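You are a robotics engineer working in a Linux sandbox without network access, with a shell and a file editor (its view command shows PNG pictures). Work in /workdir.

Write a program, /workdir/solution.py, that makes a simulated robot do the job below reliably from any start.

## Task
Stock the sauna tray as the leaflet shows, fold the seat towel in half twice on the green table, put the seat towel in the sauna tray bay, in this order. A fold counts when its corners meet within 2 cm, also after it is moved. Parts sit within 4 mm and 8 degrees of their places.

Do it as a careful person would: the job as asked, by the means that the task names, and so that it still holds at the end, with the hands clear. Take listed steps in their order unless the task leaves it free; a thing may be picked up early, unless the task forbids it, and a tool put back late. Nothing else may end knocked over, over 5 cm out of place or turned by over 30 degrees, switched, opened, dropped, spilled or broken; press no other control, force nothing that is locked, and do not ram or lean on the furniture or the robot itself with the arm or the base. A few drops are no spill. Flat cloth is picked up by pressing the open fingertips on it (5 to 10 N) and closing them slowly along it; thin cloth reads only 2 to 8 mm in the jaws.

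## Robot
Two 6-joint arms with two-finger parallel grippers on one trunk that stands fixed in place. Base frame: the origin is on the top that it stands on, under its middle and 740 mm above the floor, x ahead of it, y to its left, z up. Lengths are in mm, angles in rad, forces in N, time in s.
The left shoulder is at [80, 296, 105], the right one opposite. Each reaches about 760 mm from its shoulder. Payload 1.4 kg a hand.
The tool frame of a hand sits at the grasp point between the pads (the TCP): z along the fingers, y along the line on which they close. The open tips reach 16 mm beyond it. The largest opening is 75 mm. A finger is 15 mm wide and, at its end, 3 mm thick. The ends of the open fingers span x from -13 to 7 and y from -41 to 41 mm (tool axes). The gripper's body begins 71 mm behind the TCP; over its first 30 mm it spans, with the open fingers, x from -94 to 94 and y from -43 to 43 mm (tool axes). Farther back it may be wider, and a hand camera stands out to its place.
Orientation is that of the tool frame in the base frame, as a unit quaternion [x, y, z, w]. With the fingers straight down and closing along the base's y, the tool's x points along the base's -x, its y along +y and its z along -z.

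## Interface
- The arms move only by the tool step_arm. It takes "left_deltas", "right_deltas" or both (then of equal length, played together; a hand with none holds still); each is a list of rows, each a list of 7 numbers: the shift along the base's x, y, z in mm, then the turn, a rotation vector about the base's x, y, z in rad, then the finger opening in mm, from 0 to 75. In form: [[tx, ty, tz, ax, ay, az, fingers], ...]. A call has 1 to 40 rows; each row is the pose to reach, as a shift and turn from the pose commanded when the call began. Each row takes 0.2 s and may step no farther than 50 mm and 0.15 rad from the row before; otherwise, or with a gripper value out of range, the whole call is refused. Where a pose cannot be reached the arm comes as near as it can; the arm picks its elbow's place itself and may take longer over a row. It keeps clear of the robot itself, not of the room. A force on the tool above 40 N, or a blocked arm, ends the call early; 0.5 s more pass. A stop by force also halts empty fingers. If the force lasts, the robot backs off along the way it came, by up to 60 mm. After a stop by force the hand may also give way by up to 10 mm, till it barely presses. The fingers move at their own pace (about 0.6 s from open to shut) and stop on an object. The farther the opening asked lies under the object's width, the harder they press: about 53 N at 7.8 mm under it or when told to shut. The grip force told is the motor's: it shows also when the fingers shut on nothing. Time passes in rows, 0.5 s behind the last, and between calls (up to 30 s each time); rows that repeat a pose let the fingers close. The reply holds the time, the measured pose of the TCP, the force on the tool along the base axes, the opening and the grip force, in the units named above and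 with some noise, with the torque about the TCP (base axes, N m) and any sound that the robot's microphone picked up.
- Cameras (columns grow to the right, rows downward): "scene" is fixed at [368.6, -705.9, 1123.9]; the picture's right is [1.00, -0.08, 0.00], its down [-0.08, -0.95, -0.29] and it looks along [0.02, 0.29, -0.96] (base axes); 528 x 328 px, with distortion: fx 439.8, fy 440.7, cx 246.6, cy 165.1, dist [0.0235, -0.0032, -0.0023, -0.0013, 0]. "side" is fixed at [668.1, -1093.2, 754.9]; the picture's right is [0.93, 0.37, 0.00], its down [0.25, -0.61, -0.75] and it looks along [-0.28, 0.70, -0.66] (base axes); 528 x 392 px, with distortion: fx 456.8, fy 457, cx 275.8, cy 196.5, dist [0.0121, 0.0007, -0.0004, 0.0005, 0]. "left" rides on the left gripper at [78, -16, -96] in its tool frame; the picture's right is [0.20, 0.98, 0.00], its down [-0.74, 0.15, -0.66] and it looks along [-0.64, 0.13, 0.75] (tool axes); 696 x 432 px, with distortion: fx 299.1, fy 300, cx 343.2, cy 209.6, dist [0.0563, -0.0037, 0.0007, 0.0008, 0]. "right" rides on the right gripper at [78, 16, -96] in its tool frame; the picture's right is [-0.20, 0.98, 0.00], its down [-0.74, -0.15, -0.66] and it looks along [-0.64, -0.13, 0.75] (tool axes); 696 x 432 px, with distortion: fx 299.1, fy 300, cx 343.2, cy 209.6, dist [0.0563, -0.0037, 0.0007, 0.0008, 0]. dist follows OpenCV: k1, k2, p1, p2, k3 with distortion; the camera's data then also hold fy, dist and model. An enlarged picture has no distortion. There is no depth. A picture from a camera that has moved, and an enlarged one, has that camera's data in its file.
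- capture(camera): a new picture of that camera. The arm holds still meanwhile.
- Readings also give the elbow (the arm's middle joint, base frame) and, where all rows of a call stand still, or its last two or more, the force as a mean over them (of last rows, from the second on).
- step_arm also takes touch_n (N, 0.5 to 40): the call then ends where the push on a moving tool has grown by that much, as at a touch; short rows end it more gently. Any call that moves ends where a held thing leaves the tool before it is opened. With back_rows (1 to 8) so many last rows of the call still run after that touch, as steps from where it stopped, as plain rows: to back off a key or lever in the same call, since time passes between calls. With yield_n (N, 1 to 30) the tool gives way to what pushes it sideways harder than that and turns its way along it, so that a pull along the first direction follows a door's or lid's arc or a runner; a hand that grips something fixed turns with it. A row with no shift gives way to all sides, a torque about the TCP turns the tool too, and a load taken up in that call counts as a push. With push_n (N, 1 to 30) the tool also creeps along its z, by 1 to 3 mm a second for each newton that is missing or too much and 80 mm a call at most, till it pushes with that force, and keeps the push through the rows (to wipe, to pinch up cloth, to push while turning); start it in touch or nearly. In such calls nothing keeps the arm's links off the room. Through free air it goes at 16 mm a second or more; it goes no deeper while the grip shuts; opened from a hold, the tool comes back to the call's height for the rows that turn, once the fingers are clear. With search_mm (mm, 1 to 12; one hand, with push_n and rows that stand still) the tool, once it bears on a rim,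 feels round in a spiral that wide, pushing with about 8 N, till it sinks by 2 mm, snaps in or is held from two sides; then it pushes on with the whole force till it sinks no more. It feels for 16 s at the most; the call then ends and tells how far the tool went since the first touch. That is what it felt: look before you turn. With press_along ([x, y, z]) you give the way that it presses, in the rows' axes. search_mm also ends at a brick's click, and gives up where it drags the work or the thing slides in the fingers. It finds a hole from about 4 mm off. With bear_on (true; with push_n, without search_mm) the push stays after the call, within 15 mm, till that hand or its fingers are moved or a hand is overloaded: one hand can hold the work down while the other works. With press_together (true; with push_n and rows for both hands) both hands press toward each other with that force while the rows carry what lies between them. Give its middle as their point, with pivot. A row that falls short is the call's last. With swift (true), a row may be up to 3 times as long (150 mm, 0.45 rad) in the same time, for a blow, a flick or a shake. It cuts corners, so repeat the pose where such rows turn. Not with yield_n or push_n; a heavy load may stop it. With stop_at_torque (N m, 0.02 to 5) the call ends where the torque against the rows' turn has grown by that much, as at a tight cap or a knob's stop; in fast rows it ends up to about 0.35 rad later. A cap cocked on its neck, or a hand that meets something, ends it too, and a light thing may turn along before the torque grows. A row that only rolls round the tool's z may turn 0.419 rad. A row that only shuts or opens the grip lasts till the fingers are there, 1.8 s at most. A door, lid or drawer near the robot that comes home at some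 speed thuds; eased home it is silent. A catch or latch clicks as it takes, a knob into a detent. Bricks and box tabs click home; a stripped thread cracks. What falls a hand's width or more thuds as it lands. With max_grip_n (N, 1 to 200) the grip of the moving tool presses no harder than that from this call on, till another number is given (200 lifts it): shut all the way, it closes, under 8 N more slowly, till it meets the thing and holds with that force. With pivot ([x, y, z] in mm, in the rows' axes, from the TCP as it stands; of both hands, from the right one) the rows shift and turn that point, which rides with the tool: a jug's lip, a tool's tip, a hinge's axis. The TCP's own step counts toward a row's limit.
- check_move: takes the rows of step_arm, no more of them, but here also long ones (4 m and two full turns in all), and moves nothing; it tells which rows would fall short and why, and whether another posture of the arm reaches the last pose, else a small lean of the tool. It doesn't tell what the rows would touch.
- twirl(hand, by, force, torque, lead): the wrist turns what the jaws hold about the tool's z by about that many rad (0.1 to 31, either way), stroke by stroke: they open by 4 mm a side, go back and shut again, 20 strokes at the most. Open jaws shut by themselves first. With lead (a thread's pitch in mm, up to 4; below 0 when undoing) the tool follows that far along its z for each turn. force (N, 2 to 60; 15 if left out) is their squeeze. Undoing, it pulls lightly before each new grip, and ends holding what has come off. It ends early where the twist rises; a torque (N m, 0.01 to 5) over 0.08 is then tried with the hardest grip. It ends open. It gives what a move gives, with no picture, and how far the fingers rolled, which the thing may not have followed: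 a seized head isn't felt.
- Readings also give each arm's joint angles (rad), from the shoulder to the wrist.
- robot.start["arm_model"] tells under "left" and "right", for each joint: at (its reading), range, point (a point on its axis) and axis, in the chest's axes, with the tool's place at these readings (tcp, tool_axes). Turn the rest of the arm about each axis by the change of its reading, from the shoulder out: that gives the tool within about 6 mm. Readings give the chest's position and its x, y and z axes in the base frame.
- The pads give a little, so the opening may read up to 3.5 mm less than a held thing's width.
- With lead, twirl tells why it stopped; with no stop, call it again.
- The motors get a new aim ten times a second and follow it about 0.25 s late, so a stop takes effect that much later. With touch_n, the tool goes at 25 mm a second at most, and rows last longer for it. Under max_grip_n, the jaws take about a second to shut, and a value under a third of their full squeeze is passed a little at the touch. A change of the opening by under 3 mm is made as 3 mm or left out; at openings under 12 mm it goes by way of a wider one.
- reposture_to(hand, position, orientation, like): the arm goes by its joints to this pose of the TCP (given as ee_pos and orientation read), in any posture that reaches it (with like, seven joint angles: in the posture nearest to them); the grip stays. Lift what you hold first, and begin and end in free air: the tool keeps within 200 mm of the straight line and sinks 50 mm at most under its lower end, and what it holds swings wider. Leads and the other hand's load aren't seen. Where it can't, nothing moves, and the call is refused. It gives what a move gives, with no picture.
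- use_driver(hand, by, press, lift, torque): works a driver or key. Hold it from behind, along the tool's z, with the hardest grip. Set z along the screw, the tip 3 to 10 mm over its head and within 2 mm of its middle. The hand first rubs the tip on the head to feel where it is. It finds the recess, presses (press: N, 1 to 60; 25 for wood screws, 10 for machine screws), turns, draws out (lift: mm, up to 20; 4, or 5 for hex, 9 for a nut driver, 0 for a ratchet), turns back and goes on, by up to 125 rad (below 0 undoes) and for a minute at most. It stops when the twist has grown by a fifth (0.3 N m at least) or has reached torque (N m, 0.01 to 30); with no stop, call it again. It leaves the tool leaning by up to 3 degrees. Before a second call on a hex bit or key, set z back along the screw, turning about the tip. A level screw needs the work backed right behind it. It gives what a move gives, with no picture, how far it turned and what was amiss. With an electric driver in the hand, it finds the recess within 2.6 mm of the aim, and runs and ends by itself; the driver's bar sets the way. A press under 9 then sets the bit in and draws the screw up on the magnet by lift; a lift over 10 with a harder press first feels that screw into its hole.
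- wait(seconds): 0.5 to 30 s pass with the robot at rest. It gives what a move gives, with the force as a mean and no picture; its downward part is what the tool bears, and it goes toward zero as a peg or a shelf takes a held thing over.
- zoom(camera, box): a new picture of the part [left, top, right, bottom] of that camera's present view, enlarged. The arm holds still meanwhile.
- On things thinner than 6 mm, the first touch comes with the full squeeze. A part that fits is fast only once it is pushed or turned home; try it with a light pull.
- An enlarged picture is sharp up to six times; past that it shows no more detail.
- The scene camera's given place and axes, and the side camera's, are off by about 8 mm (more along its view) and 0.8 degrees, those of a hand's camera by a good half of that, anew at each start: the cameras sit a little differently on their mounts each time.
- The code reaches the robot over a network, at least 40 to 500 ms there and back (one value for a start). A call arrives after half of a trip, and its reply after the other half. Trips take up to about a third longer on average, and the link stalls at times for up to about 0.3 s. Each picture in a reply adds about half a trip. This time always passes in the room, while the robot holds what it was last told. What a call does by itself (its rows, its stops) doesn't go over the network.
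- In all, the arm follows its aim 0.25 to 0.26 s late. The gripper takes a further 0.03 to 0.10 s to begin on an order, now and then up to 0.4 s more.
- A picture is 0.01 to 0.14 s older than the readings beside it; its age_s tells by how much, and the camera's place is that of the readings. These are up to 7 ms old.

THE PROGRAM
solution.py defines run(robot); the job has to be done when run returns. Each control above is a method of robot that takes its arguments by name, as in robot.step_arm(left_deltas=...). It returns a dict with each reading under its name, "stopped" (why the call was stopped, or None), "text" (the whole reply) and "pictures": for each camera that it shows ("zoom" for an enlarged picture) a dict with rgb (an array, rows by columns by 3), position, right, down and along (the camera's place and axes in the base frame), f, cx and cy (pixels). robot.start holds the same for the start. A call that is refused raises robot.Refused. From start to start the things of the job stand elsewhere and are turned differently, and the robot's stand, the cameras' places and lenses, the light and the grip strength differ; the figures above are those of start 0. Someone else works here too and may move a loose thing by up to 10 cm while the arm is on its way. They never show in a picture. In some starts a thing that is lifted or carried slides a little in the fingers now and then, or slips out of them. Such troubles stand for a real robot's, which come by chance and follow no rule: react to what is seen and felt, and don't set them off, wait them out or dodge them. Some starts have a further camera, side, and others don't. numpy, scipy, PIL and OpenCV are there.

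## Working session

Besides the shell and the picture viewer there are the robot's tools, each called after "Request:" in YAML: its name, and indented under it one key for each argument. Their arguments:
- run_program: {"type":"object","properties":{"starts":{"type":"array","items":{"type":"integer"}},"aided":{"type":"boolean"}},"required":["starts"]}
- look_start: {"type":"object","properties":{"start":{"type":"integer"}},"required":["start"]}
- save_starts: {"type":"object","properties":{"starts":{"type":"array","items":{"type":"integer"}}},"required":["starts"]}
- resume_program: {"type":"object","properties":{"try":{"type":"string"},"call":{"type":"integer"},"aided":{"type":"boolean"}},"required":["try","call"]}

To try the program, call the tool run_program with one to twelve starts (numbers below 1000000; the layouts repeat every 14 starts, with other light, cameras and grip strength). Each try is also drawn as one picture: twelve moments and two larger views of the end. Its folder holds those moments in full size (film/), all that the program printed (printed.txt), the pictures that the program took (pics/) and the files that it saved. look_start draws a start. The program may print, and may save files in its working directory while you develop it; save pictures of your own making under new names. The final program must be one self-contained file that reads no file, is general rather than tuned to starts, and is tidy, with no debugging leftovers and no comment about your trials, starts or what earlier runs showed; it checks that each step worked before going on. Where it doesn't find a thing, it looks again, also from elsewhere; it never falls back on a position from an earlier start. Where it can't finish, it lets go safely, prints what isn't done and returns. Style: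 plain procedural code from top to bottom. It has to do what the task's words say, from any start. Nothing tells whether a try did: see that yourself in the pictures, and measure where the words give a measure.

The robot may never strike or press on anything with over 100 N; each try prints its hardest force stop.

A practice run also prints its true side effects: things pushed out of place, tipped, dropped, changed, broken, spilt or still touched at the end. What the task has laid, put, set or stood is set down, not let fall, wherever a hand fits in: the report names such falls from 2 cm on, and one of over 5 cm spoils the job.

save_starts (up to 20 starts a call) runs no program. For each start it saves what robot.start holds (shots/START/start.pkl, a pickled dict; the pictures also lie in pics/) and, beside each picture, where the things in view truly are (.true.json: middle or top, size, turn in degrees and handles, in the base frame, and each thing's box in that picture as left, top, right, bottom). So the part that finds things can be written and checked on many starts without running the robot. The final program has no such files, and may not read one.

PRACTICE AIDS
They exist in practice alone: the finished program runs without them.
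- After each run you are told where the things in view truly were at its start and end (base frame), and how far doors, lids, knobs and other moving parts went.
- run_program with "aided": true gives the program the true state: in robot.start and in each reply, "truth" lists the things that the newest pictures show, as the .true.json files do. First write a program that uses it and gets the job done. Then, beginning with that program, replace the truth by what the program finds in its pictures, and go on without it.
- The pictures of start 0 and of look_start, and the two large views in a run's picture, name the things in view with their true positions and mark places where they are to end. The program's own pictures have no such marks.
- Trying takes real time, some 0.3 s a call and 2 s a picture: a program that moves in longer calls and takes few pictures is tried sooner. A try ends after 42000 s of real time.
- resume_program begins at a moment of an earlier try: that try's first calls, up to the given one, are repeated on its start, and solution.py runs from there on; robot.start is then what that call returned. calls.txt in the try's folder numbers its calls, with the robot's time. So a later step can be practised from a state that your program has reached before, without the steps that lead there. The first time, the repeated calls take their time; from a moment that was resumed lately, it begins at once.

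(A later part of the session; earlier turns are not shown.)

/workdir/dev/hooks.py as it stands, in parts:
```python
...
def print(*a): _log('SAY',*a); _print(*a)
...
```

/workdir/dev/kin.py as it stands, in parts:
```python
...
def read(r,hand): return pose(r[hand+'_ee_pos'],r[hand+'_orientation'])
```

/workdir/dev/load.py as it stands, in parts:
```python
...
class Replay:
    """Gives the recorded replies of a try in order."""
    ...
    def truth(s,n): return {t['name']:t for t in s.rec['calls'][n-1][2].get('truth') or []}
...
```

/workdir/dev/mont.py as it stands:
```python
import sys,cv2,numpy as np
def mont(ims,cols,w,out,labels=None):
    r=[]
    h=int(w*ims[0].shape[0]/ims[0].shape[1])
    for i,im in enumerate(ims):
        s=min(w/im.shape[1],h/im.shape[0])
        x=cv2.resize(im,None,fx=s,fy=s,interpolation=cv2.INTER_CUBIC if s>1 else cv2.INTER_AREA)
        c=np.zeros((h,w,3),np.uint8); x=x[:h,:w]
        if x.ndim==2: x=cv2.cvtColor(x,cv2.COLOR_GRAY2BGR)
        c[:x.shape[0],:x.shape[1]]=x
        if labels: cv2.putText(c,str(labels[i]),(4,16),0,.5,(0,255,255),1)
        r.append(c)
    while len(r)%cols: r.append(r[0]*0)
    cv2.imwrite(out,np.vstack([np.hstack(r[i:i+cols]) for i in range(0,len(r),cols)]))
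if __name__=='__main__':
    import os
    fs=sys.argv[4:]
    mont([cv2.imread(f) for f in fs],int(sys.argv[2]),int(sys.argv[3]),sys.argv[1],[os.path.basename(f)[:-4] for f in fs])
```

```bash
cd /workdir && cat dev/xlib.py dev/hooks.py dev/build.sh; cat dev/sum.sh
```

```text
def _zoom(job,hand): look(job,hand,tool_now(job,hand)[:3,3]+grid([-55,55],[-55,55],[-25,10]))
def _aided(): return 'seat towel' in _D.truth
def _near(job,h,label):
    _zoom(job,h); t=_D.fresh.get('seat towel')
    if t:
        c=apply(inv(tool_now(job,h)),np.array(t['own_corners'])); i=np.where(norm(c,axis=1)<70)[0]
        _log(label,h,i,' | '.join(_f(x,0) for x in c[i]),'gap',gap(job,h))
def _grips(job,*a):
    if holds_cloth(job,'right'): _near(job,'right','GRIP')
_wrap('let_down',before=_grips)
_wrap('pinch',lambda r,job,p:_near(job,p.hand,'TOOK'))
def _report(job,label,frame):
    t=_D.fresh.get('seat towel')
    if not t: return
    C=np.array(t['own_corners']); c=(C-C.mean(0))@frame[:3,:3]; c[:,2]=C[:,2]; c=c[np.argsort(c[:,2])]
    if label=='fold1':
        c=c[np.argsort(c[:,0])]; _log('STACK',label,'top-bottom near',_f((c[1]-c[0])*np.sign(c[1,2]-c[0,2]),0),'far',_f((c[3]-c[2])*np.sign(c[3,2]-c[2,2]),0))
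    else: _log('STACK',label,' | '.join(_f(x,0) for x in c),'max %.0f'%norm(c[:,None,:2]-c[:,:2],axis=2).max())
def _after_inspect(r,job):
    layers=2*job.folds
    near,far=r; _log('SIDES',_f([norm(far[h].point-near[h].point) for h in SIDE]+[span(near),span(far)],0)); _report(job,'fold%d'%(layers//2),job.bench)
    if layers==4: _peek(job,at=(390,-100,0),size=130)
_wrap('inspect_fold',_after_inspect)
def _after_stow(job,*a): _peek(job,at=(540,-460,0),size=180); _report(job,'bay',job.tray)
_wrap('check_bay',before=_after_stow)
_wrap('choose_pinches',lambda r,job,e:_log('CHOSE',{p.hand:_f(p.tip.point[:2],0) for p in r}))
_wrap('nearby_tip',lambda r,*a:(_log('CLOSER'),_after_corner(r,None)))
_wrap('stretch',lambda r,job:_log('STRETCH %.0f'%(2*r)))

_persist=persist
def persist(job,step,tries): return _persist(job,step,min(tries,4))

def _auto(robot):
    """Find the try and call that this run resumes."""
    import glob,os
    for d in sorted(glob.glob('/workdir/runs/*/rec.pkl'))[::-1]:
        name=d.split('/')[-2]
        if name[:3]<'066': break
        if not any(abs(float(l.split()[1][1:])-robot.start['t'])<40 and ' '.join('%.0f'%v for v in robot.start['right_ee_pos'])[:3] in l for l in open(d[:-7]+'log.txt') if ' step ' in l): continue
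        rec=_pk.load(open(d,'rb'))
        if rec['calls'][0][0]=='old': continue
        best=min(((sum(norm(np.subtract(c[2][k],robot.start[k])) for k in ('left_ee_pos','right_ee_pos','t')),i+1) for i,c in enumerate(rec['calls']) if 'left_ee_pos' in c[2]))
        if best[0]<4:
            del rec; _print('resuming',name,best); return _resume(robot,name,best[1])
    raise SystemError('no match')

class _Cap(BaseException): pass
def _cap(*a,**k):
    if len(_D.calls)>_D.cap and not _D.capped: _D.capped=True; raise SystemError('call cap')
_D.cap=1100; _D.capped=False
_wrap('towel_outlines',before=_cap)


# ================= dev hooks
import pickle as _pk, time as _tm, traceback as _tb, functools as _ft
_NAMES={'pumice stone':'pumice stone','nail brush':'nail brush','soap':'tar soap bar','sand timer':'sauna sand timer','tar bottle':'tar shampoo bottle','birch bottle':'birch scent bottle','honey bottle':'sauna honey bottle','lotion bottle':'lotion bottle'}
_D=SimpleNamespace(calls=[],events=[],truth={},fresh={},job=None,t=0,lines=[],states={})
def _f(x,n=1): return ' '.join(('%%.%df'%n)%v for v in np.ravel(x))
def _log(*a):
    s='%d t%.0f '%(len(_D.calls),_D.t)+' '.join(map(str,a)); _D.lines.append(s)
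def _trim():
    try:
        import ctypes; ctypes.CDLL(None).malloc_trim(0)
    except Exception: pass
class _Robot:
    def __init__(s,robot): s.robot=robot; s.start=robot.start; s.Refused=robot.Refused
    def __getattr__(s,name):
        def call(**kw):
            _trim()
            r=getattr(s.robot,name)(**kw)
            keep={k:v for k,v in r.items() if k!='pictures'}
            keep['pictures']={c:{k:v for k,v in p.items() if k!='rgb'} for c,p in (r.get('pictures') or {}).items()}
            _D.calls.append((name,kw,keep)); _D.t=r.get('t',_D.t)
            if r.get('truth') is not None and r.get('pictures'):
                _D.fresh={t['name']:t for t in r['truth']}; _D.truth.update(_D.fresh)
            if name=='step_arm':
                opts={k:v for k,v in kw.items() if 'deltas' not in k and k!='press_along'}
                for h in SIDE:
                    if h+'_deltas' in kw:
                        _log('  step',h[0],len(kw[h+'_deltas']),'d',_f(kw[h+'_deltas'][-1][:3]),'at',_f(r[h+'_ee_pos'],0),'F',_f(r[h+'_force'],0),'gap',r[h+'_finger_gap'],r[h+'_grasp_force'],opts or '',(r['stopped'] or '')[:90])
            return r
        return call
def _name(thing): return 'tray' if thing is TRAY else 'leaflet' if thing is LEAFLET else [n for n,p in PARTS.items() if p is thing][0]
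def _wrap(name,after=None,before=None):
    f=globals()[name]
    def g(*a,**k):
        if before: before(*a,**k)
        r=f(*a,**k)
        if after: after(r,*a,**k)
        return r
    globals()[name]=g
def _after_look(v,job,camera,points=None): v.call=len(_D.calls); v.camera=camera; _D.events.append(('look',v.call,camera,v.pose.copy(),v.scale,np.packbits(v.hidden)))
def _after_locate(r,view,thing,expected,doubt):
    n=_name(thing); t=_D.fresh.get(_NAMES.get(n,'sauna tray' if n=='tray' else '')); err=''
    if t: err='err '+_f(middle_of(thing,r.pose)-t['centre'])
    d=to_vector(inv(expected)@r.pose)
    _D.events.append(('locate',view.call,n,expected,doubt,r,np.packbits(view.hidden),view.floor))
    _log('  locate',view.call,view.camera,n,'col %.2f share %.2f'%(r.colour,r.share),'moved',_f(d[:3]),'|',_f(np.degrees(d[3:])),err)
_wrap('look',_after_look); _wrap('locate',_after_locate)
_wrap('fit_edges',lambda r,view,thing,*a: setattr(_D,'share',r[2]))
def _after_fit(r,job,s,hand='right'): _log(' fit','share %.2f'%_D.share,hand,r[1],len(s),_f(np.degrees(job.arms[hand].errors[:6])),'|',_f(job.arms[hand].errors[6:12]),'tray',_f(r[0][:2,3]))
_wrap('fit_arm',_after_fit)
def _after_plan(p,job,name):
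    G=p.grasp; _log('PLAN',p.name,'pocket' if p.pocket else 'relay','%.0f t%d h%d w%d'%(p.score,np.degrees(np.arctan2(-G[2,0],-G[2,2])),G[2,3],p.width))
_wrap('plan_step',_after_plan)
def _after_tray(r,job):
    _D.events.append(('tray',len(_D.calls),r)); name=job.load and job.load.name
    if name: _log(' tray',_f((r-job.tray)[:3,3]),'foot',_f((inv(r@shift(*PARTS[name].pocket,30))@load_pose(job))[:3,3]),'tilt',_f(np.degrees(to_vector(inv(r)@load_pose(job))[3:])))
_wrap('see_tray',_after_tray)
def _before_held(job,*a,**k): _D.held=job.load.held.copy()
def _after_held(view,job,*a,**k):
    view=SimpleNamespace(call=len(_D.calls))
    name=job.load.name; pose=load_pose(job); t=_D.fresh.get(_NAMES[name]); d=to_vector(job.load.held@inv(_D.held))
    _D.events.append(('locate',view.call,name,tool_now(job,'right')@_D.held,None,SimpleNamespace(pose=pose)))
    _log('  held',view.call,name,'moved',_f(d[:3]),'|',_f(np.degrees(d[3:])),'err',_f(middle_of(PARTS[name],pose)-t['centre']) if t else '')
_wrap('see_load',_after_held,_before_held)
_D.tip=None
def _before_tip(job,seat,side): _D.tip=job.tray@seat; _D.trace=[]; _D.held0=job.load.held.copy()
def _after_tip(r,job,seat,side):
    _log('TIP',job.load.name,_f(side[:2]),'depth %.1f'%r,'dz %.1f'%((load_pose(job)-tool_now(job,'right')@_D.held0)[2,3]),'|'.join(_D.trace[-4:])); _D.tip=None
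_wrap('tip_in',_after_tip,_before_tip)
def _after_play(r,job,*a,**k):
    if _D.tip is not None and job.load: _D.trace.append(_f((inv(_D.tip)@load_pose(job))[:3,3]*[1,1,-1]+[0,0,25],0)+' F%.0f'%job.reading['right_force'][2]+('*' if r else ''))
_wrap('play',_after_play)
_wrap('seat_merits',lambda r,job,name,tray:_log('seated',name,_f(r,2)))
_print=print
def print(*a): _log('SAY',*a); _print(*a)
def _snap(label):
    def f(job,*a,**k):
        _log(label.upper(),*[x for x in a if isinstance(x,str)])
        _D.states[len(_D.calls),label]=_pk.dumps({k:v for k,v in vars(job).items() if k not in('robot','cameras','reading')})
    return f
for _n in ('survey','calibrate','stock','look_over','take','set_down','insert','let_go','find_parts','recover'): _wrap(_n,before=_snap(_n))
_wrap('match_arms',lambda r,job,s:_log('match',r,_f(np.degrees(job.arms['left'].errors[:6])),'|',_f(job.arms['left'].errors[6:12])))
def _towel():
    t=_D.fresh.get('seat towel')
    return 'TRUE '+' | '.join(_f(c,0) for c in t['own_corners'])+' open %s'%t.get('lies_open') if t and 'own_corners' in t else ''
def _after_outline(edge,job,views,*a):
    hand=' '.join('%s%d'%(v.camera[0],v.call) for v in views)
    _D.events.append(('outline',len(_D.calls),edge)); _log(' outline',hand,len(edge),_towel())
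_wrap('towel_outline',_after_outline)
def _after_corner(c,edge,*a):
    _D.events.append(('corner',len(_D.calls),c)); t=_D.fresh.get('seat towel'); err=''
    if t and 'own_corners' in t:
        d=c.point-np.array(t['own_corners']); i=norm(d,axis=1).argmin(); err='true#%d err %s'%(i,_f(d[i]))
    _log(' corner',_f(c.point[:2],0),'square' if c.square else 'BLUNT','%.0f'%np.degrees(np.arccos(c.edges[0]@c.edges[1])),'runs',c.runs,err)
_wrap('farthest',_after_corner); _wrap('tips_of',lambda r,e:[_after_corner(c,e) for c in r[:6]])
def _peek(job,label='',at=(290,-20,0),size=330):
    look(job,'scene',grid([at[0]-size,at[0]+size],[at[1]-size,at[1]+size],[0])); _log('PEEK',label,_towel())
for _n in ('pinch','release','take_tip','place_frames','spread','stretch','lay_out','let_down','first_fold','second_fold','smooth_fold','inspect_fold','stow','fold_towel','prepare_desk','free_hands'):
    if _n in globals(): _wrap(_n,before=_snap(_n))
_wrap('pinch',lambda r,job,p:_log('PINCHED',p.hand,gap(job,p.hand),_f((tool_now(job,p.hand)-p.poses[-1])[:3,3]),'yaw %.0f'%np.degrees(heading(p.poses[-1][:3,1])-np.pi/2),'lean %.0f'%np.degrees(np.arccos(min(1,-p.poses[-1][2,2])))))
_wrap('find_mount',lambda r,job,h:_log('MOUNT',h,'share %.2f'%_D.share,_f(job.arms[h].mount[:3,3])))
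_wrap('begin',lambda job,robot: setattr(_D,'job',job))
def _resume(robot,folder,n):
    rec=_pk.load(open('/workdir/runs/'+folder+'/rec.pkl','rb'))
    key=[k for k in rec['states'] if k[0]<=n][-1]
    job=SimpleNamespace(**_pk.loads(rec['states'][key])); job.robot=robot; _D.job=job
    _D.calls+=[('old',{},{'pictures':{}})]*n; _D.states[n,'resume']=rec['states'][key]
    job.cameras={c:make_view(robot.capture(camera=c)['pictures'][c]) for c in ('scene','left','right')}
    import glob
    for i,c in enumerate(job.cameras):
        p=dict(rec['calls'][i][2]['pictures'][c],rgb=cv2.imread(glob.glob('/workdir/runs/%s/pics/%03d_%s.png'%(folder,i+1,c))[0])[:,:,::-1]); job.cameras[c].green=make_view(p).green
    job.reading=robot.wait(seconds=0.5)
    for h in SIDE: job.arms[h].opening=0 if job.reading[h+'_grasp_force']>10 else min(75,job.reading[h+'_finger_gap'])
    return job
_run0=run
def run(robot):
    t0=_tm.process_time()
    try: globals().get("_main",_run0)(_Robot(robot))
    except Exception:
        _log('CRASH',' < '.join(l.strip().replace('File "solution.py", line ','') for l in _tb.format_exc().split('\n')[::-1] if l and (', line' in l or l[0]!=' ') and ' in g' not in l)); _print(_tb.format_exc().strip().split('\n')[-1])
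    _log('END cpu %.0f rss %d'%(_tm.process_time()-t0,__import__('resource').getrusage(0).ru_maxrss/1024),len(_D.job.stocked)); _print(_D.lines[-1])
    open('log.txt','w').write('\n'.join(_D.lines)+'\n')
    _pk.dump({'start':{k:v for k,v in robot.start.items() if k!='pictures'},'calls':_D.calls,'events':_D.events,'states':_D.states},open('rec.pkl','wb'))
#!/bin/sh
# build.sh [extra files]: sources + hooks + extras -> solution.py
cd /workdir; cat dev/src/*.py dev/hooks.py "$@" > solution.py; python -c "import ast;ast.parse(open('solution.py').read())"
#!/bin/sh
for f in /workdir/runs/$1_start*/log.txt; do echo "== $f"; grep -E "${2:-TIP|relay|CRASH|SAY|END|seated.*False}" $f | grep -v "  step" | cut -c1-${3:-150}; done
```

```bash
cd /workdir && cat runs/070_start154/printed.txt | head -30; grep -E "PLAN|held|SAY|TIP|TAKE|SET_DOWN" runs/070_start154/log.txt | cut -c1-170 | head -50
```

```text
Trying again: the soap slipped in the fingers.
Trying again: the fingers missed the soap.
Trying again: the fingers missed the soap.
Trying again: the soap is no longer where it was.
Trying again: the soap slipped in the fingers.
Trying again: the soap slipped in the fingers.
Stopped because the soap slipped in the fingers. Not done: the soap is not stocked; the sand timer is not stocked; the tar bottle is not stocked; the birch bottle is not stocked; the honey bottle is not stocked; the lotion bottle is not stocked; the towel is not folded twice; the towel is not laid in the bay.
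358 t489 END cpu 99 rss 360 2
59 t68 PLAN pumice stone pocket 15 t0 h59 w20
59 t68 TAKE
67 t79   held 67 pumice stone moved -0.0 -0.0 0.0 | -0.0 0.0 0.0 err -0.1 1.9 -1.2
70 t86   held 70 pumice stone moved -0.0 -0.0 0.0 | -0.0 0.0 0.0 err 2.7 -0.9 0.6
76 t98 TIP pumice stone -1.0 -1.0 depth 24.9 dz -0.3 3 4 -1 F-1*|-0 -1 7 F-1|-1 -1 13 F1|-1 -1 25 F-1*
82 t104 PLAN nail brush pocket 15 t18 h61 w24
82 t104 TAKE
89 t114   held 89 nail brush moved 0.0 -0.0 -0.0 | -0.0 0.0 0.0 err 1.5 0.2 0.2
91 t119   held 91 nail brush moved 0.0 -0.0 -0.0 | -0.0 0.0 0.0 err 2.6 -0.3 0.7
97 t132 TIP nail brush 1.0 1.0 depth 23.8 dz -0.2 -6 -6 -1 F-2*|-0 -1 9 F0|-0 -1 15 F-0|0 -0 23 F-1*
103 t139 PLAN soap relay 10 t-5 h62 w24
103 t139 TAKE
110 t148   held 110 soap moved -1.7 0.0 15.9 | -0.0 0.0 -0.0 err -3.2 0.0 -0.2
110 t148 SET_DOWN
111 t152   step r 20 d -43.8 397.3 59.8 at 317 -213 188 F -0 -1 -1 gap 0.0 40.2  stopped in row 11 (right hand): the held thing left the tool; the commanded pose is now t
111 t152 SAY Trying again: the soap slipped in the fingers.
142 t176 PLAN soap relay 5 t126 h14 w24
142 t176 TAKE
150 t188 SAY Trying again: the fingers missed the soap.
166 t206 PLAN soap relay 9 t120 h14 w24
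166 t206 TAKE
175 t220 SAY Trying again: the fingers missed the soap.
191 t237 PLAN soap relay 7 t120 h14 w24
191 t237 TAKE
193 t242 SAY Trying again: the soap is no longer where it was.
219 t263 PLAN lotion bottle relay 15 t12 h63 w34
219 t263 TAKE
228 t298   held 228 lotion bottle moved 0.0 -0.0 0.0 | 0.0 0.0 -0.0 err 0.1 -0.2 -0.2
228 t298 SET_DOWN
230 t303   held 230 lotion bottle moved 0.0 -0.0 0.0 | 0.0 0.0 -0.0 err -1.2 1.1 4.4
235 t315 PLAN soap relay 5 t90 h30 w50
235 t315 TAKE
241 t326   step r 4 d -0.1 0.0 38.0 at 380 -313 55 F 1 0 -0 gap 5.9 0.0  stopped in row 4 (right hand): the held thing left the tool; the commanded pose is now the
241 t326 SAY Trying again: the soap slipped in the fingers.
268 t349 PLAN soap relay 5 t90 h30 w50
268 t349 TAKE
275 t359   held 275 soap moved 0.0 0.0 -0.0 | -0.0 -0.0 -0.0 err 0.2 1.0 -1.4
275 t359 SET_DOWN
277 t364   held 277 soap moved 0.0 0.0 -0.0 | -0.0 -0.0 -0.0 err -0.3 -0.1 -0.9
282 t374 PLAN soap relay 7 t54 h38 w50
282 t374 TAKE
289 t383   held 289 soap moved -0.0 0.0 0.0 | -0.0 0.0 -0.0 err -2.9 -0.9 -0.9
289 t383 SET_DOWN
291 t390   step r 7 d -49.3 175.9 -64.1 at 525 -44 155 F -0 -2 -1 gap 0.0 36.5  stopped in row 4 (right hand): the held thing left the tool; the commanded pose is now the
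291 t390 SAY Trying again: the soap slipped in the fingers.
316 t415 PLAN soap relay 3 t102 h46 w50
316 t415 TAKE
325 t428   held 325 soap moved 0.0 0.0 0.0 | 0.0 -0.0 0.0 err -1.0 2.6 -1.2
325 t428 SET_DOWN
327 t432   held 327 soap moved 0.0 0.0 0.0 | 0.0 -0.0 0.0 err 0.6 -0.1 -0.3
```

```bash
cd /workdir && sed -n '/^111 /,/^220 /p' runs/070_start154/log.txt | grep -E "soap|SAY|gap [0-9]\.[0-9] " | awk 'NR%1==0' | cut -c1-190 | tail -70; cat dev/ov.py; cat dev/load.py
```

```text
111 t152   step r 20 d -43.8 397.3 59.8 at 317 -213 188 F -0 -1 -1 gap 0.0 40.2  stopped in row 11 (right hand): the held thing left the tool; the commanded pose is now th
111 t152 SAY Trying again: the soap slipped in the fingers.
111 t152 RECOVER soap
112 t154   step r 1 d 0.0 0.0 0.0 at 317 -212 187 F -1 0 0 gap 8.1 0.1  
113 t158   step r 20 d -278.6 -418.9 101.1 at 38 -631 287 F 0 -0 1 gap 8.1 0.1  
114 t160   step r 7 d -207.1 76.0 44.3 at -168 -556 332 F 0 -0 -1 gap 8.1 0.2  
133 t160   locate 133 scene soap col 0.84 share 0.24 moved 1.2 -0.9 0.0 | 0.0 -0.0 0.4 err -2.6 1.4 23.0
133 t160   locate 133 scene soap col 0.84 share 0.17 moved -2.7 -0.2 -0.0 | -0.0 -0.0 -3.3 err -7.3 3.4 23.0
133 t160   locate 133 scene soap col 0.90 share 0.17 moved -0.0 -4.4 -0.6 | -6.0 0.0 -0.0 err 2.5 -0.9 13.0
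133 t160   locate 133 scene soap col 0.90 share 0.17 moved -0.0 -2.9 0.8 | -5.9 -0.0 0.0 err 2.4 -0.8 13.0
134 t160   locate 134 scene soap col 0.84 share 0.15 moved -3.3 0.5 -0.0 | -0.0 -0.0 -4.4 err -6.9 2.7 23.0
134 t160   locate 134 scene soap col 0.87 share 0.19 moved -1.9 -2.3 0.0 | 0.0 -0.0 1.3 err -3.2 1.1 23.0
134 t160   locate 134 scene soap col 0.91 share 0.17 moved -0.0 -5.3 -1.0 | -6.5 0.0 -0.0 err 2.9 -1.6 13.0
134 t160   locate 134 scene soap col 0.90 share 0.17 moved -0.0 -2.8 1.1 | -5.7 -0.0 0.0 err 2.8 -0.9 13.0
135 t160   locate 135 scene soap col 0.86 share 0.23 moved 0.9 -0.4 0.0 | 0.0 0.0 2.0 err -2.6 0.8 23.0
135 t160   locate 135 scene soap col 0.85 share 0.19 moved -3.7 0.4 -0.0 | -0.0 -0.0 -4.5 err -6.6 2.6 23.0
135 t160   locate 135 scene soap col 0.91 share 0.21 moved -0.0 2.1 1.8 | 3.3 0.0 -0.0 err 3.5 -0.9 13.0
135 t160   locate 135 scene soap col 0.91 share 0.21 moved -0.0 2.5 -1.7 | 5.8 0.0 0.0 err 3.2 -1.8 13.0
136 t160   locate 136 scene soap col 0.48 share 0.45 moved 0.1 1.4 0.0 | -0.0 0.0 1.1 err -59.0 -190.9 53.0
136 t160   locate 136 scene soap col 0.69 share 0.36 moved 0.5 -1.1 0.0 | -0.0 0.0 -0.1 err -57.6 -210.8 53.0
136 t160   locate 136 scene soap col 0.70 share 0.47 moved -0.0 -2.6 1.3 | -0.1 0.0 -0.0 err -49.1 -186.7 43.0
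136 t160   locate 136 scene soap col 0.70 share 0.48 moved -0.0 2.5 -1.3 | -0.1 -0.0 0.0 err -49.1 -186.7 43.0
137 t160   locate 137 scene soap col 0.57 share 0.37 moved 0.1 1.0 0.0 | 0.0 -0.0 -0.3 err -58.6 -191.2 53.0
137 t160   locate 137 scene soap col 0.70 share 0.47 moved -0.0 -2.7 1.2 | -0.1 0.0 -0.0 err -49.0 -186.7 43.0
137 t160   locate 137 scene soap col 0.70 share 0.47 moved -0.0 2.5 -1.2 | -0.1 -0.0 0.0 err -49.0 -186.7 43.0
137 t160   locate 137 scene soap col 0.50 share 0.33 moved 1.2 1.2 0.0 | 0.0 -0.0 0.6 err -34.0 -166.3 53.0
138 t160   locate 138 scene soap col 0.66 share 0.40 moved 2.2 -1.3 -0.0 | -0.0 0.0 -14.3 err 88.7 -357.8 53.0
138 t160   locate 138 scene soap col 0.61 share 0.14 moved 1.9 -0.6 0.0 | 0.0 -0.0 2.3 err 104.0 -355.6 53.0
138 t160   locate 138 scene soap col 0.66 share 0.42 moved 2.5 5.0 -0.1 | 0.0 0.0 0.1 err 88.7 -357.7 52.9
138 t160   locate 138 scene soap col 0.56 share 0.36 moved -0.6 0.9 -0.0 | -0.0 0.0 -0.2 err 105.0 -359.8 53.0
139 t160   locate 139 scene soap col 0.61 share 0.33 moved 2.5 -1.3 0.0 | -0.0 0.0 -0.2 err -58.9 -209.2 53.0
139 t160   locate 139 scene soap col 0.64 share 0.08 moved 0.6 0.4 -0.0 | 0.0 -0.0 -4.6 err -54.2 -203.3 53.0
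139 t160   locate 139 scene soap col 0.61 share 0.13 moved -3.1 0.3 -0.0 | 0.0 -0.0 1.3 err -56.7 -206.9 53.0
139 t160   locate 139 scene soap col 0.67 share 0.32 moved -0.0 1.0 -1.9 | -0.7 0.0 -0.0 err -52.4 -215.6 43.0
139 t160 LOOK_OVER soap
140 t175   step r 20 d 477.7 142.8 -155.1 at 310 -412 179 F -0 -0 -0 gap 8.1 0.0  
141 t176   step r 1 d 4.2 25.7 -7.7 at 315 -387 172 F 0 -1 1 gap 8.1 0.0  
142 t176   locate 142 right soap col 0.70 share 0.31 moved -0.2 -6.0 -2.6 | -12.0 -0.0 0.0 err -0.1 -0.6 12.8
142 t176 PLAN soap relay 5 t126 h14 w24
144 t180   locate 144 right soap col 0.56 share 0.19 moved 0.0 -8.9 -0.3 | -7.1 0.0 0.0 err -3.4 -3.7 12.7
148 t185   step r 3 d 0.0 0.0 0.0 at 345 -327 43 F -1 0 3 gap 0.0 41.2 {'max_grip_n': 55} 
150 t188 SAY Trying again: the fingers missed the soap.
150 t188 RECOVER soap
163 t197   locate 163 scene soap col 0.77 share 0.46 moved -1.9 24.4 4.8 | 8.4 -0.1 0.4 err -7.6 -10.3 14.7
163 t197 LOOK_OVER soap
166 t206   locate 166 right soap col 0.68 share 0.32 moved -0.8 24.3 -4.5 | 7.7 0.0 0.2 err -14.5 -4.2 13.6
166 t206 PLAN soap relay 9 t120 h14 w24
168 t210   locate 168 right soap col 0.47 share 0.25 moved 0.1 7.0 6.1 | 2.4 0.0 0.0 err -6.4 -4.9 13.4
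173 t217   step r 3 d 0.0 0.0 0.0 at 367 -302 42 F 0 -1 2 gap 0.0 41.4 {'max_grip_n': 55} 
175 t220 SAY Trying again: the fingers missed the soap.
175 t220 RECOVER soap
188 t228   locate 188 scene soap col 0.83 share 0.34 moved 0.4 2.2 10.4 | -1.7 -0.2 0.1 err -1.0 -4.5 13.3
188 t228 LOOK_OVER soap
191 t237   locate 191 right soap col 0.78 share 0.35 moved -0.5 3.9 -0.4 | 2.4 -0.0 -0.1 err -9.1 2.7 14.1
191 t237 PLAN soap relay 7 t120 h14 w24
193 t242   locate 193 right soap col 0.51 share 0.27 moved -0.4 0.8 1.5 | -12.2 -0.0 0.0 err -1.3 7.6 14.4
193 t242 SAY Trying again: the soap is no longer where it was.
193 t242 RECOVER soap
216 t251   locate 216 scene soap col 0.92 share 0.76 moved 1.1 -0.1 0.5 | -0.0 -1.5 -0.0 err 2.6 -0.8 -0.1
216 t251   locate 216 scene soap col 0.92 share 0.76 moved 0.7 -0.1 -0.5 | 0.0 -1.5 0.0 err 2.6 -0.8 -0.1
216 t251   locate 216 scene soap col 0.90 share 0.17 moved -0.0 -1.5 0.5 | -2.9 0.0 0.0 err 2.7 -4.6 13.0
216 t251   locate 216 scene soap col 0.90 share 0.18 moved 0.0 -1.9 -0.4 | -2.8 -0.0 -0.0 err 2.7 -4.6 13.0
216 t251 LOOK_OVER soap
219 t263   locate 219 right soap col 0.87 share 0.77 moved -0.6 -1.6 -0.4 | 0.1 -0.2 -0.1 err 1.7 -1.0 -1.7
# ov.py run cols width n n n ...
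exec(open('/workdir/dev/load.py').read())
R=Replay(sys.argv[1]);ns=list(map(int,sys.argv[4:]))
mont([R.overlay(n) for n in ns],int(sys.argv[2]),int(sys.argv[3]),'/workdir/tmp/m.png',ns)
import glob,pickle,sys,json,time
sys.path.insert(0,'/workdir/dev')
for _f in sorted(glob.glob('/workdir/dev/src/*.py')): exec(compile(open(_f).read(),_f,'exec'))
from mont import mont
np.set_printoptions(precision=2,suppress=True,linewidth=170)
NAMES={'pumice stone':'pumice stone','nail brush':'nail brush','soap':'tar soap bar','sand timer':'sauna sand timer','tar bottle':'tar shampoo bottle','birch bottle':'birch scent bottle','honey bottle':'sauna honey bottle','lotion bottle':'lotion bottle'}
TRUE_TRAY=shift(502,-502,0)@turn(2,-np.pi/4)
def true_pose(t):
    return shift(*t['centre'])@turn(2,np.radians(t['yaw']))@turn(0,-np.radians(t['tilt']))@shift(0,0,-t['size'][2]/2)
def bgr(v): return np.clip(v.rgb[:,:,::-1],0,255).astype(np.uint8).copy()
def dots(im,u,c=(0,0,255),r=1):
    for p in np.reshape(u,(-1,2)):
        if abs(p).max()<5000: cv2.circle(im,(int(p[0]*16),int(p[1]*16)),r*12,c,-1,cv2.LINE_AA,4)
def pic(r): return list(r['pictures'].values())[0]
DATA=sorted(glob.glob('/workdir/runs/009_*/log.pkl'))
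def truth_job(s):
    S=pickle.load(open(f'/workdir/shots/{s}/start.pkl','rb'));tr={}
    for f in glob.glob(f'/workdir/shots/{s}/**/*.true.json',recursive=True):
        d=json.load(open(f));tr.update({t['name']:t for t in (d if isinstance(d,list) else d['things'])})
    job=SimpleNamespace(reading=S,arms={},poses={},fixtures={},tray=TRUE_TRAY,rng=np.random.default_rng(0),truth=tr)
    for h in SIDE: job.arms[h]=SimpleNamespace(errors=np.zeros(15),mount=inv(links(h,joints_now(job,h))[3])@make_view(S['pictures'][h]).pose,opening=75.)
    job.fixtures.update(trunk=solid(np.eye(4),(110,110,110),55),mast=solid(np.eye(4),(60,60,2000),30))
    for hand in SIDE: job.fixtures[hand + " foot"] = solid(shift(*arm_foot(hand)[:2], 0), (72, 230, 68))
    job.fixtures['wall']=solid(shift(332,332,-100)@turn(2,-np.pi/4)@shift(0,200,0),(4000,400,2000))
    lf=tr.get('leaflet',{'centre':[730,-230],'yaw':-45});job.leaflet=shift(*lf['centre'][:2],0)@turn(2,np.radians(lf['yaw']))@shift(0,-96.5,0)@turn(0,LEAFLET_LEAN)
    job.fixtures['leaflet']=solid(job.leaflet@shift(0,40,-30),LEAFLET.size+[0,80,30])
    job.stocked=[];job.barred=[];job.hints=[];job.load=None;job.towel=solid(shift(*tr['seat towel']['centre'][:2],0),(190,190,55),95)
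    job.table=apply(shift(375,-191,0)@turn(2,-np.pi/4),np.array([[-640,-340,0],[640,-340,0],[640,340,0],[-640,340,0.]]))[:,:2]
    for n in PARTS:
        if NAMES[n] in tr: job.poses[n]=true_pose(tr[NAMES[n]])
    return job
class Replay:
    """Gives the recorded replies of a try in order."""
    class Refused(Exception): pass
    def __init__(s,folder,at=0):
        s.folder='/workdir/runs/'+folder; s.rec=pickle.load(open(s.folder+'/rec.pkl','rb')); s.start=s.rec['start']; s.i=at
        s.files={int(f.split('/')[-1].split('_')[0]):f for f in glob.glob(s.folder+'/pics/*.png')}
        mine=[i+1 for i,c in enumerate(s.rec['calls']) if c[2]['pictures']]
        s.file=dict(zip(mine,[s.files[k] for k in sorted(s.files) if k>0][-len(mine):]))
        s.looks={e[1]:e for e in s.rec['events'] if e[0]=='look'}
    def reply(s,n):
        r=dict(s.rec['calls'][n-1][2]); r['pictures']={c:dict(p,rgb=cv2.imread(s.file[n])[:,:,::-1]) for c,p in r['pictures'].items()}
        return r
    def __getattr__(s,name):
        def call(**kw):
            s.i+=1
            if s.i>len(s.rec['calls']) or s.rec['calls'][s.i-1][0]!=name: raise EOFError((s.i,name))
            return s.reply(s.i)
        return call
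    def view(s,n):
        e=s.looks[n]; k=min(s.file); g=make_view(pic(s.reply(k+('scene','left','right').index(e[2])))).green
        v=make_view(pic(s.reply(n)),g,0.13) if k<3 else make_view(pic(s.reply(n)))
        pass; v.pose=e[3]; v.scale=e[4]; v.call=n; v.camera=e[2]
        v.hidden=np.unpackbits(e[5])[:v.hidden.size].reshape(v.hidden.shape)
        st=[q for q in s.rec['states'] if q[0]<=n]; tray=pickle.loads(s.rec['states'][st[-1]]).get('tray') if st else None
        if tray is not None: v.bay=bay_pixels(v,tray)
        return v
    def truth(s,n): return {t['name']:t for t in s.rec['calls'][n-1][2].get('truth') or []}
    def job(s,n):
        """The job as last saved at or before call n, with the readings of call n."""
        key=[k for k in s.rec['states'] if k[0]<=n][-1]
        job=SimpleNamespace(**pickle.loads(s.rec['states'][key])); job.robot=s; s.i=n
        job.reading=([s.start]+[c[2] for c in s.rec['calls'][:n] if 'left_ee_pos' in c[2]])[-1]
        for hand in SIDE: job.fixtures[hand + " foot"] = solid(shift(*arm_foot(hand)[:2], 0), (72, 230, 68))
        k=min(s.file); job.cameras={c:make_view(pic(s.reply(i+k))) for i,c in enumerate(('scene','left','right'))}
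        return job
    def overlay(s,n):
        v=s.view(n); im=bgr(v)
        for e in s.rec['events']:
            if e[0]=='locate' and e[1]==n:
                th={'tray':TRAY,'leaflet':LEAFLET,**PARTS}[e[2]]
                dots(im,project(v,apply(e[3],outline(v,th,e[3])[::3,:3])),(255,255,0))
                dots(im,project(v,apply(e[5].pose,outline(v,th,e[5].pose)[:,:3])),(0,0,255))
            if e[0]=='tray' and e[1]==n: dots(im,project(v,apply(e[2],TRAY.edges[:,:3])),(0,255,0))
        cv2.drawContours(im,cv2.findContours(v.hidden,cv2.RETR_LIST,cv2.CHAIN_APPROX_NONE)[0],-1,(255,0,255),1)
        return im
def draw_solids(im,v,job):
    for t in solids_but(job):
        P=project(v,apply(inv(t.inverse),grid([-1,1],[-1,1],[-1,1])*np.minimum(t.half,[900,900,3000])))
        if t.half[2]>500: P=project(v,apply(inv(t.inverse),grid([-1,1],[-1,1],[0,1])*[min(t.half[0],600),t.half[1],100]-[0,0,inv(t.inverse)[2,3]]))
        cv2.polylines(im,[cv2.convexHull(np.int32(np.clip(P,-3000,3000)))],True,(0,255,255),1)
    cv2.polylines(im,[np.int32(project(v,np.c_[job.table,np.zeros(len(job.table))]))],True,(255,128,0),1)
    return im
```

```bash
cd /workdir && cat dev/src/50_planning.py; grep -n -E "PLAN|SAY|TAKE" runs/070_start145/log.txt | head -20
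```

```text
# ---------------------------------------------------------------- keeping clear

# The robot lets its arms come no closer to each other than this.
ARM_GAP = 17


def solid(pose, size, radius=0.0):
    """A box with rounded upright edges that stands on the pose."""
    return SimpleNamespace(inverse=inv(pose @ shift(0, 0, size[2] / 2)).astype(np.float32),
                           half=np.float32(size) / 2, radius=np.float32(radius))


def part_solid(name, pose):
    part = PARTS[name]
    return solid(pose, part.size, part.size[0] / 2 if part.round else 2)


def pocket_pose(job, name):
    return job.tray @ shift(*PARTS[name].pocket, TRAY_FLOOR)


def tray_solids(job):
    """The block with the pockets and the three walls of the bay."""
    width, depth, top = TRAY_SIZE
    wall, block = (width - BAY_SIZE[0]) / 2, depth / 2 + BAY_MIDDLE[1] - BAY_SIZE[1] / 2
    boxes = [(0, (block - depth) / 2, width, block), (0, (depth - wall) / 2, width, wall),
             ((width - wall) / 2, 0, wall, depth), ((wall - width) / 2, 0, wall, depth)]
    return [solid(job.tray @ shift(x, y, 0), (*size, top)) for x, y, *size in boxes]


def ground(job, points):
    """The height of table, bay or pocket block under the points."""
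    flat = (points[..., :2] - job.tray[:2, 3]) @ job.tray[:2, :2]
    in_bay = (abs(flat - BAY_MIDDLE) < np.array(BAY_SIZE) / 2).all(-1)
    return np.where(in_bay, TRAY_FLOOR, TRAY_SIZE[2] * (abs(flat) < np.array(TRAY_SIZE[:2]) / 2).all(-1))


def solids_but(job, *names):
    """The room, the tray, the towel and the parts, without the named ones. A lost part may be in its pocket."""
    lying = [name for name in PARTS if not job.load or name != job.load.name]
    things = {name: part_solid(name, job.poses.get(name, pocket_pose(job, name))) for name in lying}
    things.update(job.fixtures, towel=job.towel)
    return [thing for name, thing in things.items() if thing and name not in names] + tray_solids(job)


def distance(balls, solids):
    """How far each set of spheres stays from the solids."""
    centres = balls[..., :3].reshape(-1, 3).astype(np.float32)
    nearest = np.full(len(centres), 200, np.float32)
    for thing in solids:
        x, y, z = abs(thing.inverse[:3, :3] @ centres.T + thing.inverse[:3, 3:]) - thing.half[:, None]
        x, y = x + thing.radius, y + thing.radius
        flat = np.sqrt(np.maximum(x, 0) ** 2 + np.maximum(y, 0) ** 2) + np.minimum(np.maximum(x, y), 0) - thing.radius
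        outside = np.sqrt(np.maximum(flat, 0) ** 2 + np.maximum(z, 0) ** 2)
        nearest = np.minimum(nearest, outside + np.minimum(np.maximum(flat, z), 0))
    return (nearest.reshape(balls.shape[:-1]) - balls[..., 3]).min(-1)


def apart(balls, others):
    """How far each set of spheres stays from another."""
    balls, others = np.float32(balls), np.float32(others)
    a, b = balls[..., :3], others[..., :3]
    squares = (a ** 2).sum(-1)[..., None] + (b ** 2).sum(-1)[..., None, :] - 2 * a @ np.swapaxes(b, -1, -2)
    return (np.sqrt(np.maximum(squares, 0)) - balls[..., 3:] - others[..., None, :, 3]).min((-1, -2))


def own_clearance(job, hand, q, opening, solids, load=None):
    """How far the arm and its load (spheres in the tool's frame) stay from solids and itself; and all its spheres."""
    upper, fore, wrist, tool = true_links(job, hand, np.nan_to_num(q))
    fingers = moved(tool, np.vstack(hand_spheres(hand, opening) + ([] if load is None else [load])))
    base = moved(upper, LINK_SPHERES[0])
    arm = np.concatenate([fingers, moved(fore, LINK_SPHERES[1]), moved(wrist, LINK_SPHERES[2])], -2)
    return np.min([distance(arm, solids), 2 * distance(base[..., 1:, :], solids),
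                   apart(fingers, base[..., LINK_SPHERES[0][:, 2] < 180, :]) - 2,
                   apart(fingers, moved(shift(*arm_foot(hand)), FOOT_SPHERES)) + 3,
                   400 * joint_room(q)], 0), np.concatenate([arm, base], -2)


def clearance(job, hand, q, opening, solids, load=None):
    """How far the arm and its load stay from everything, in each posture."""
    other, rooms = np.vstack(body_now(job, OTHER[hand])[4:]), []
    for block in np.array_split(q.reshape(-1, 6), q.size // 3000 + 1):
        room, whole = own_clearance(job, hand, block, opening, solids, load)
        floor = np.minimum(ground(job, whole[:, 0]), TRAY_FLOOR)
        bulk = whole[:, (whole[:1, :, 3] > 12).any(0) | (np.arange(whole.shape[1]) % 7 == 0)]
        rooms.append(np.min([room, (whole[..., 2] - whole[..., 3]).min(-1) + 6 - floor, apart(bulk, other) - ARM_GAP], 0))
    return np.concatenate(rooms).reshape(q.shape[:-1])


def stations(path):
    """Postures along a joint path, closer together near its ends, and about how far the tool has gone at each."""
    along = 350 * np.r_[0, np.cumsum(norm(np.diff(path, axis=0) * [1, 1, 1, 0.7, 0.7, 0.4], axis=1))] + np.linspace(0, 1, len(path))
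    near = np.minimum([0, 4, 10, 19, 32], along[-1] * np.arange(5) / 26)
    at = np.r_[near, np.linspace(near[-1], along[-1] - near[-1], 22)[1:-1], along[-1] - near[::-1]]
    return np.c_[np.stack([np.interp(at, along, joint) for joint in path.T], 1), at]


def route(job, hand, start, goal, opening, solids, load=None):
    """A joint path that bends round whatever stands between two postures."""
    share = np.linspace(0, 1, 41)
    line = start + np.sin(share[:, None] * np.pi / 2) ** 2 * (goal - start)
    bends = np.sin(np.pi * np.outer(share, [1, 2, 3]))
    ends = clearance(job, hand, line[[0, -1]], opening, solids, load)
    if ends[1] < -3:
        raise Trouble(f"no room for the {hand} arm at its goal")
    rng, best = np.random.default_rng(0), np.zeros((3, 6))
    for attempt, spread in enumerate([0, 0.06, 0.12, 0.08, 0.04, 0.03] + [0.3, 0.15, 0.08, 0.04] * 5):
        weights = best * rng.uniform(0.7, 1, (50 if spread else 1, 1, 1))
        weights += spread * rng.normal(size=weights.shape) * [[1], [0.5], [0.3]]
        weights[0] = best
        paths = np.array([stations(path) for path in line + bends @ weights])
        paths, gone = paths[..., :6], paths[..., 6]
        wanted = np.minimum(np.minimum(ends[0] + 0.25 * gone, ends[1] + 0.25 * (gone[:, -1:] - gone)), 28)
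        room = clearance(job, hand, paths, opening, solids, load)
        lack = np.maximum(wanted - room, 0) + 3 * np.maximum(np.minimum(wanted, 8) - room, 0)
        tool = true_links(job, hand, paths)[3][..., :3, 3]
        risk = np.maximum(tool[..., 2] - 320, 0) / 10 + (0 if load is None else np.maximum(40 - on_table(job, tool), 0) / 5)
        i = ((lack ** 2 + risk ** 2).sum(1) + 300 * (weights ** 2).sum((1, 2))).argmin()
        best, enough = weights[i], 25 if attempt == 0 else 6 if attempt == 25 else 16
        if (attempt == 0 or attempt % 4 == 1 < attempt) and (room[i] > np.minimum(wanted[i] - 4, enough)).all():
            if clearance(job, hand, paced({hand: paths[i]}, 8)[hand], opening, solids, load).min() > min(*ends, 8) - 2.5:
                return paths[i]
    raise Trouble(f"no free way for the {hand} arm")


def travel(job, hand, goal, opening=None, load=None):
    """Take the arm to a posture; an opening is made on the way."""
    wide = max(gap(job, hand), opening or 0)
    path = route(job, hand, joints_now(job, hand), goal, wide, solids_but(job), load)
    follow(job, {hand: path}, 33, None if opening is None else {hand: opening})


def outlook(cameras, points):
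    """How well hand cameras see the points: all of them past the shut fingers, and from steeply above."""
    x, y, z = np.moveaxis(apply(inv(cameras), points), -1, 0)
    free = np.minimum.reduce([1.05 * z - abs(x), y + 0.66 * z, np.maximum(abs(x) - 0.12 * z, 0) - 0.1 * z - y])
    seen = np.minimum(free / 60, 0.3)
    return seen.mean(1) + seen.min(1) + unit(cameras[:, None, :3, 3] - points)[..., 2].mean(1)


def viewpoints(job, hand, point, near, far, spread=None):
    """Postures in which the hand is well clear and its camera sees a point past the fingers.

    With points that are spread round it, only those that overlook them well are given, the best first.
    """
    low, high, count = [-0.7, -0.6, -1.1, near, -0.3, -0.5], [0.7, 1.0, 1.1, far, 0.3, -0.2], 2500
    if spread is not None:
        low, high, count = [-0.7, -0.6, -1.9, near, -0.65, -0.45], [0.7, 1.2, 1.9, far, 0.65, -0.1], 20000
    yaw, tilt, roll, reach, column, row = np.random.default_rng(1).uniform(low, high, (count, 6)).T
    tools = tool_at(np.zeros((count, 3)), heading(point - arm_foot(hand)) + yaw, tilt, roll)
    sight_line = reach[:, None] * unit(np.c_[column, row, np.ones(count)])
    tools[:, :3, 3] = point - apply(tools @ mount(job, hand), sight_line[:, None])[:, 0]
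    q = joints_for(job, hand, tools)
    usable = (joint_room(q) > 0.1) & (q[:, 1] > -0.6) & (tools[:, 2, 3] > 140)
    q = q[usable]
    if spread is not None:
        q = q[np.argsort(-outlook(tools[usable] @ mount(job, hand), spread))[:600]]
    room = clearance(job, hand, q, 75, solids_but(job))
    q = q[room > np.clip(room.max(initial=0) - 8, 10, 35)]
    if not len(q):
        raise Trouble(f"the {hand} camera can't get a view")
    return q


def nearest(postures, q):
    return postures[abs(postures - q).max(1).argmin()]
80:55 t60 PLAN pumice stone pocket 15 t0 h59 w20
81:55 t60 TAKE
114:76 t93 PLAN nail brush pocket 14 t36 h61 w24
115:76 t93 TAKE
147:99 t128 PLAN soap pocket 7 t30 h62 w24
148:99 t128 TAKE
176:120 t160 PLAN sand timer relay 4 t90 h66 w30
177:120 t160 TAKE
196:135 t186 PLAN sand timer relay 9 t60 h66 w30
197:135 t186 TAKE
215:149 t211 PLAN sand timer pocket 14 t24 h74 w18
216:149 t211 TAKE
220:152 t220 SAY Trying again: the sand timer is no longer where it was.
263:184 t250 SAY Trying again: the hand has no way to take the sand timer.
277:197 t272 SAY Trying again: the hand has no way to take the sand timer.
291:210 t295 SAY Trying again: the hand has no way to take the sand timer.
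317:226 t332 SAY Stopped because the hand has no way to take the sand timer. Not done: the sand timer is not stocked; the tar bottle is not stocked; the birch bottle is not stocked; the honey bottle is not stocked; the lotion bottle is not stocked; the towel is not folded twice; the towel is not laid in the bay.
```

```bash
cd /workdir && sed -n 205,265p runs/070_start145/log.txt | grep -E "timer|PLAN|SAY" | cut -c1-170 | tail -12; cat > dev/t112.py <<'EOF'
exec(open('/workdir/dev/load.py').read())
R=Replay('070_start145')
for n in (149,184):
    t=R.truth(n).get('sauna sand timer'); print(n,t and (t['centre'],t['yaw'],t['tilt']))
EOF
python dev/t112.py; python dev/ov.py 070_start145 2 600 149 184
```

```text
180 t230   locate 180 scene sand timer col 0.54 share 0.26 moved 1.7 -0.0 -1.0 | -0.0 -3.4 -0.0 err 108.8 -171.6 -6.0
180 t230   locate 180 scene sand timer col 0.55 share 0.24 moved 5.1 -0.0 -0.1 | -0.0 -2.9 0.0 err 108.9 -170.3 -6.0
180 t230   locate 180 scene sand timer col 0.50 share 0.16 moved -0.0 0.8 -1.3 | 1.5 0.0 -0.0 err 109.6 -174.7 -0.0
180 t230   locate 180 scene sand timer col 0.51 share 0.16 moved -0.0 -6.2 -0.4 | -3.1 -0.0 0.0 err 108.9 -172.2 0.0
181 t230   locate 181 scene sand timer col 0.48 share 0.15 moved -1.4 0.0 -2.1 | -0.0 1.5 0.0 err 248.9 -113.2 -6.0
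181 t230   locate 181 scene sand timer col 0.48 share 0.15 moved -1.9 0.1 2.1 | 0.0 1.5 -0.0 err 248.9 -113.2 -6.0
181 t230   locate 181 scene sand timer col 0.43 share 0.12 moved -3.9 -1.6 -0.1 | 0.0 0.0 3.2 err 263.6 -122.1 49.9
181 t230   locate 181 scene sand timer col 0.40 share 0.09 moved 3.4 0.1 -0.1 | 0.0 -0.0 1.9 err 261.4 -120.9 49.9
181 t230 LOOK_OVER sand timer
184 t250   locate 184 right sand timer col 0.70 share 0.78 moved -0.1 7.9 8.3 | -1.1 0.0 -0.1 err 5.6 12.6 -0.2
184 t250 SAY Trying again: the hand has no way to take the sand timer.
184 t250 RECOVER sand timer
149 ([162.0, 45.0, 65.0], -17.0, 0)
184 ([87.0, 68.0, 15.0], 163.0, 90)
```

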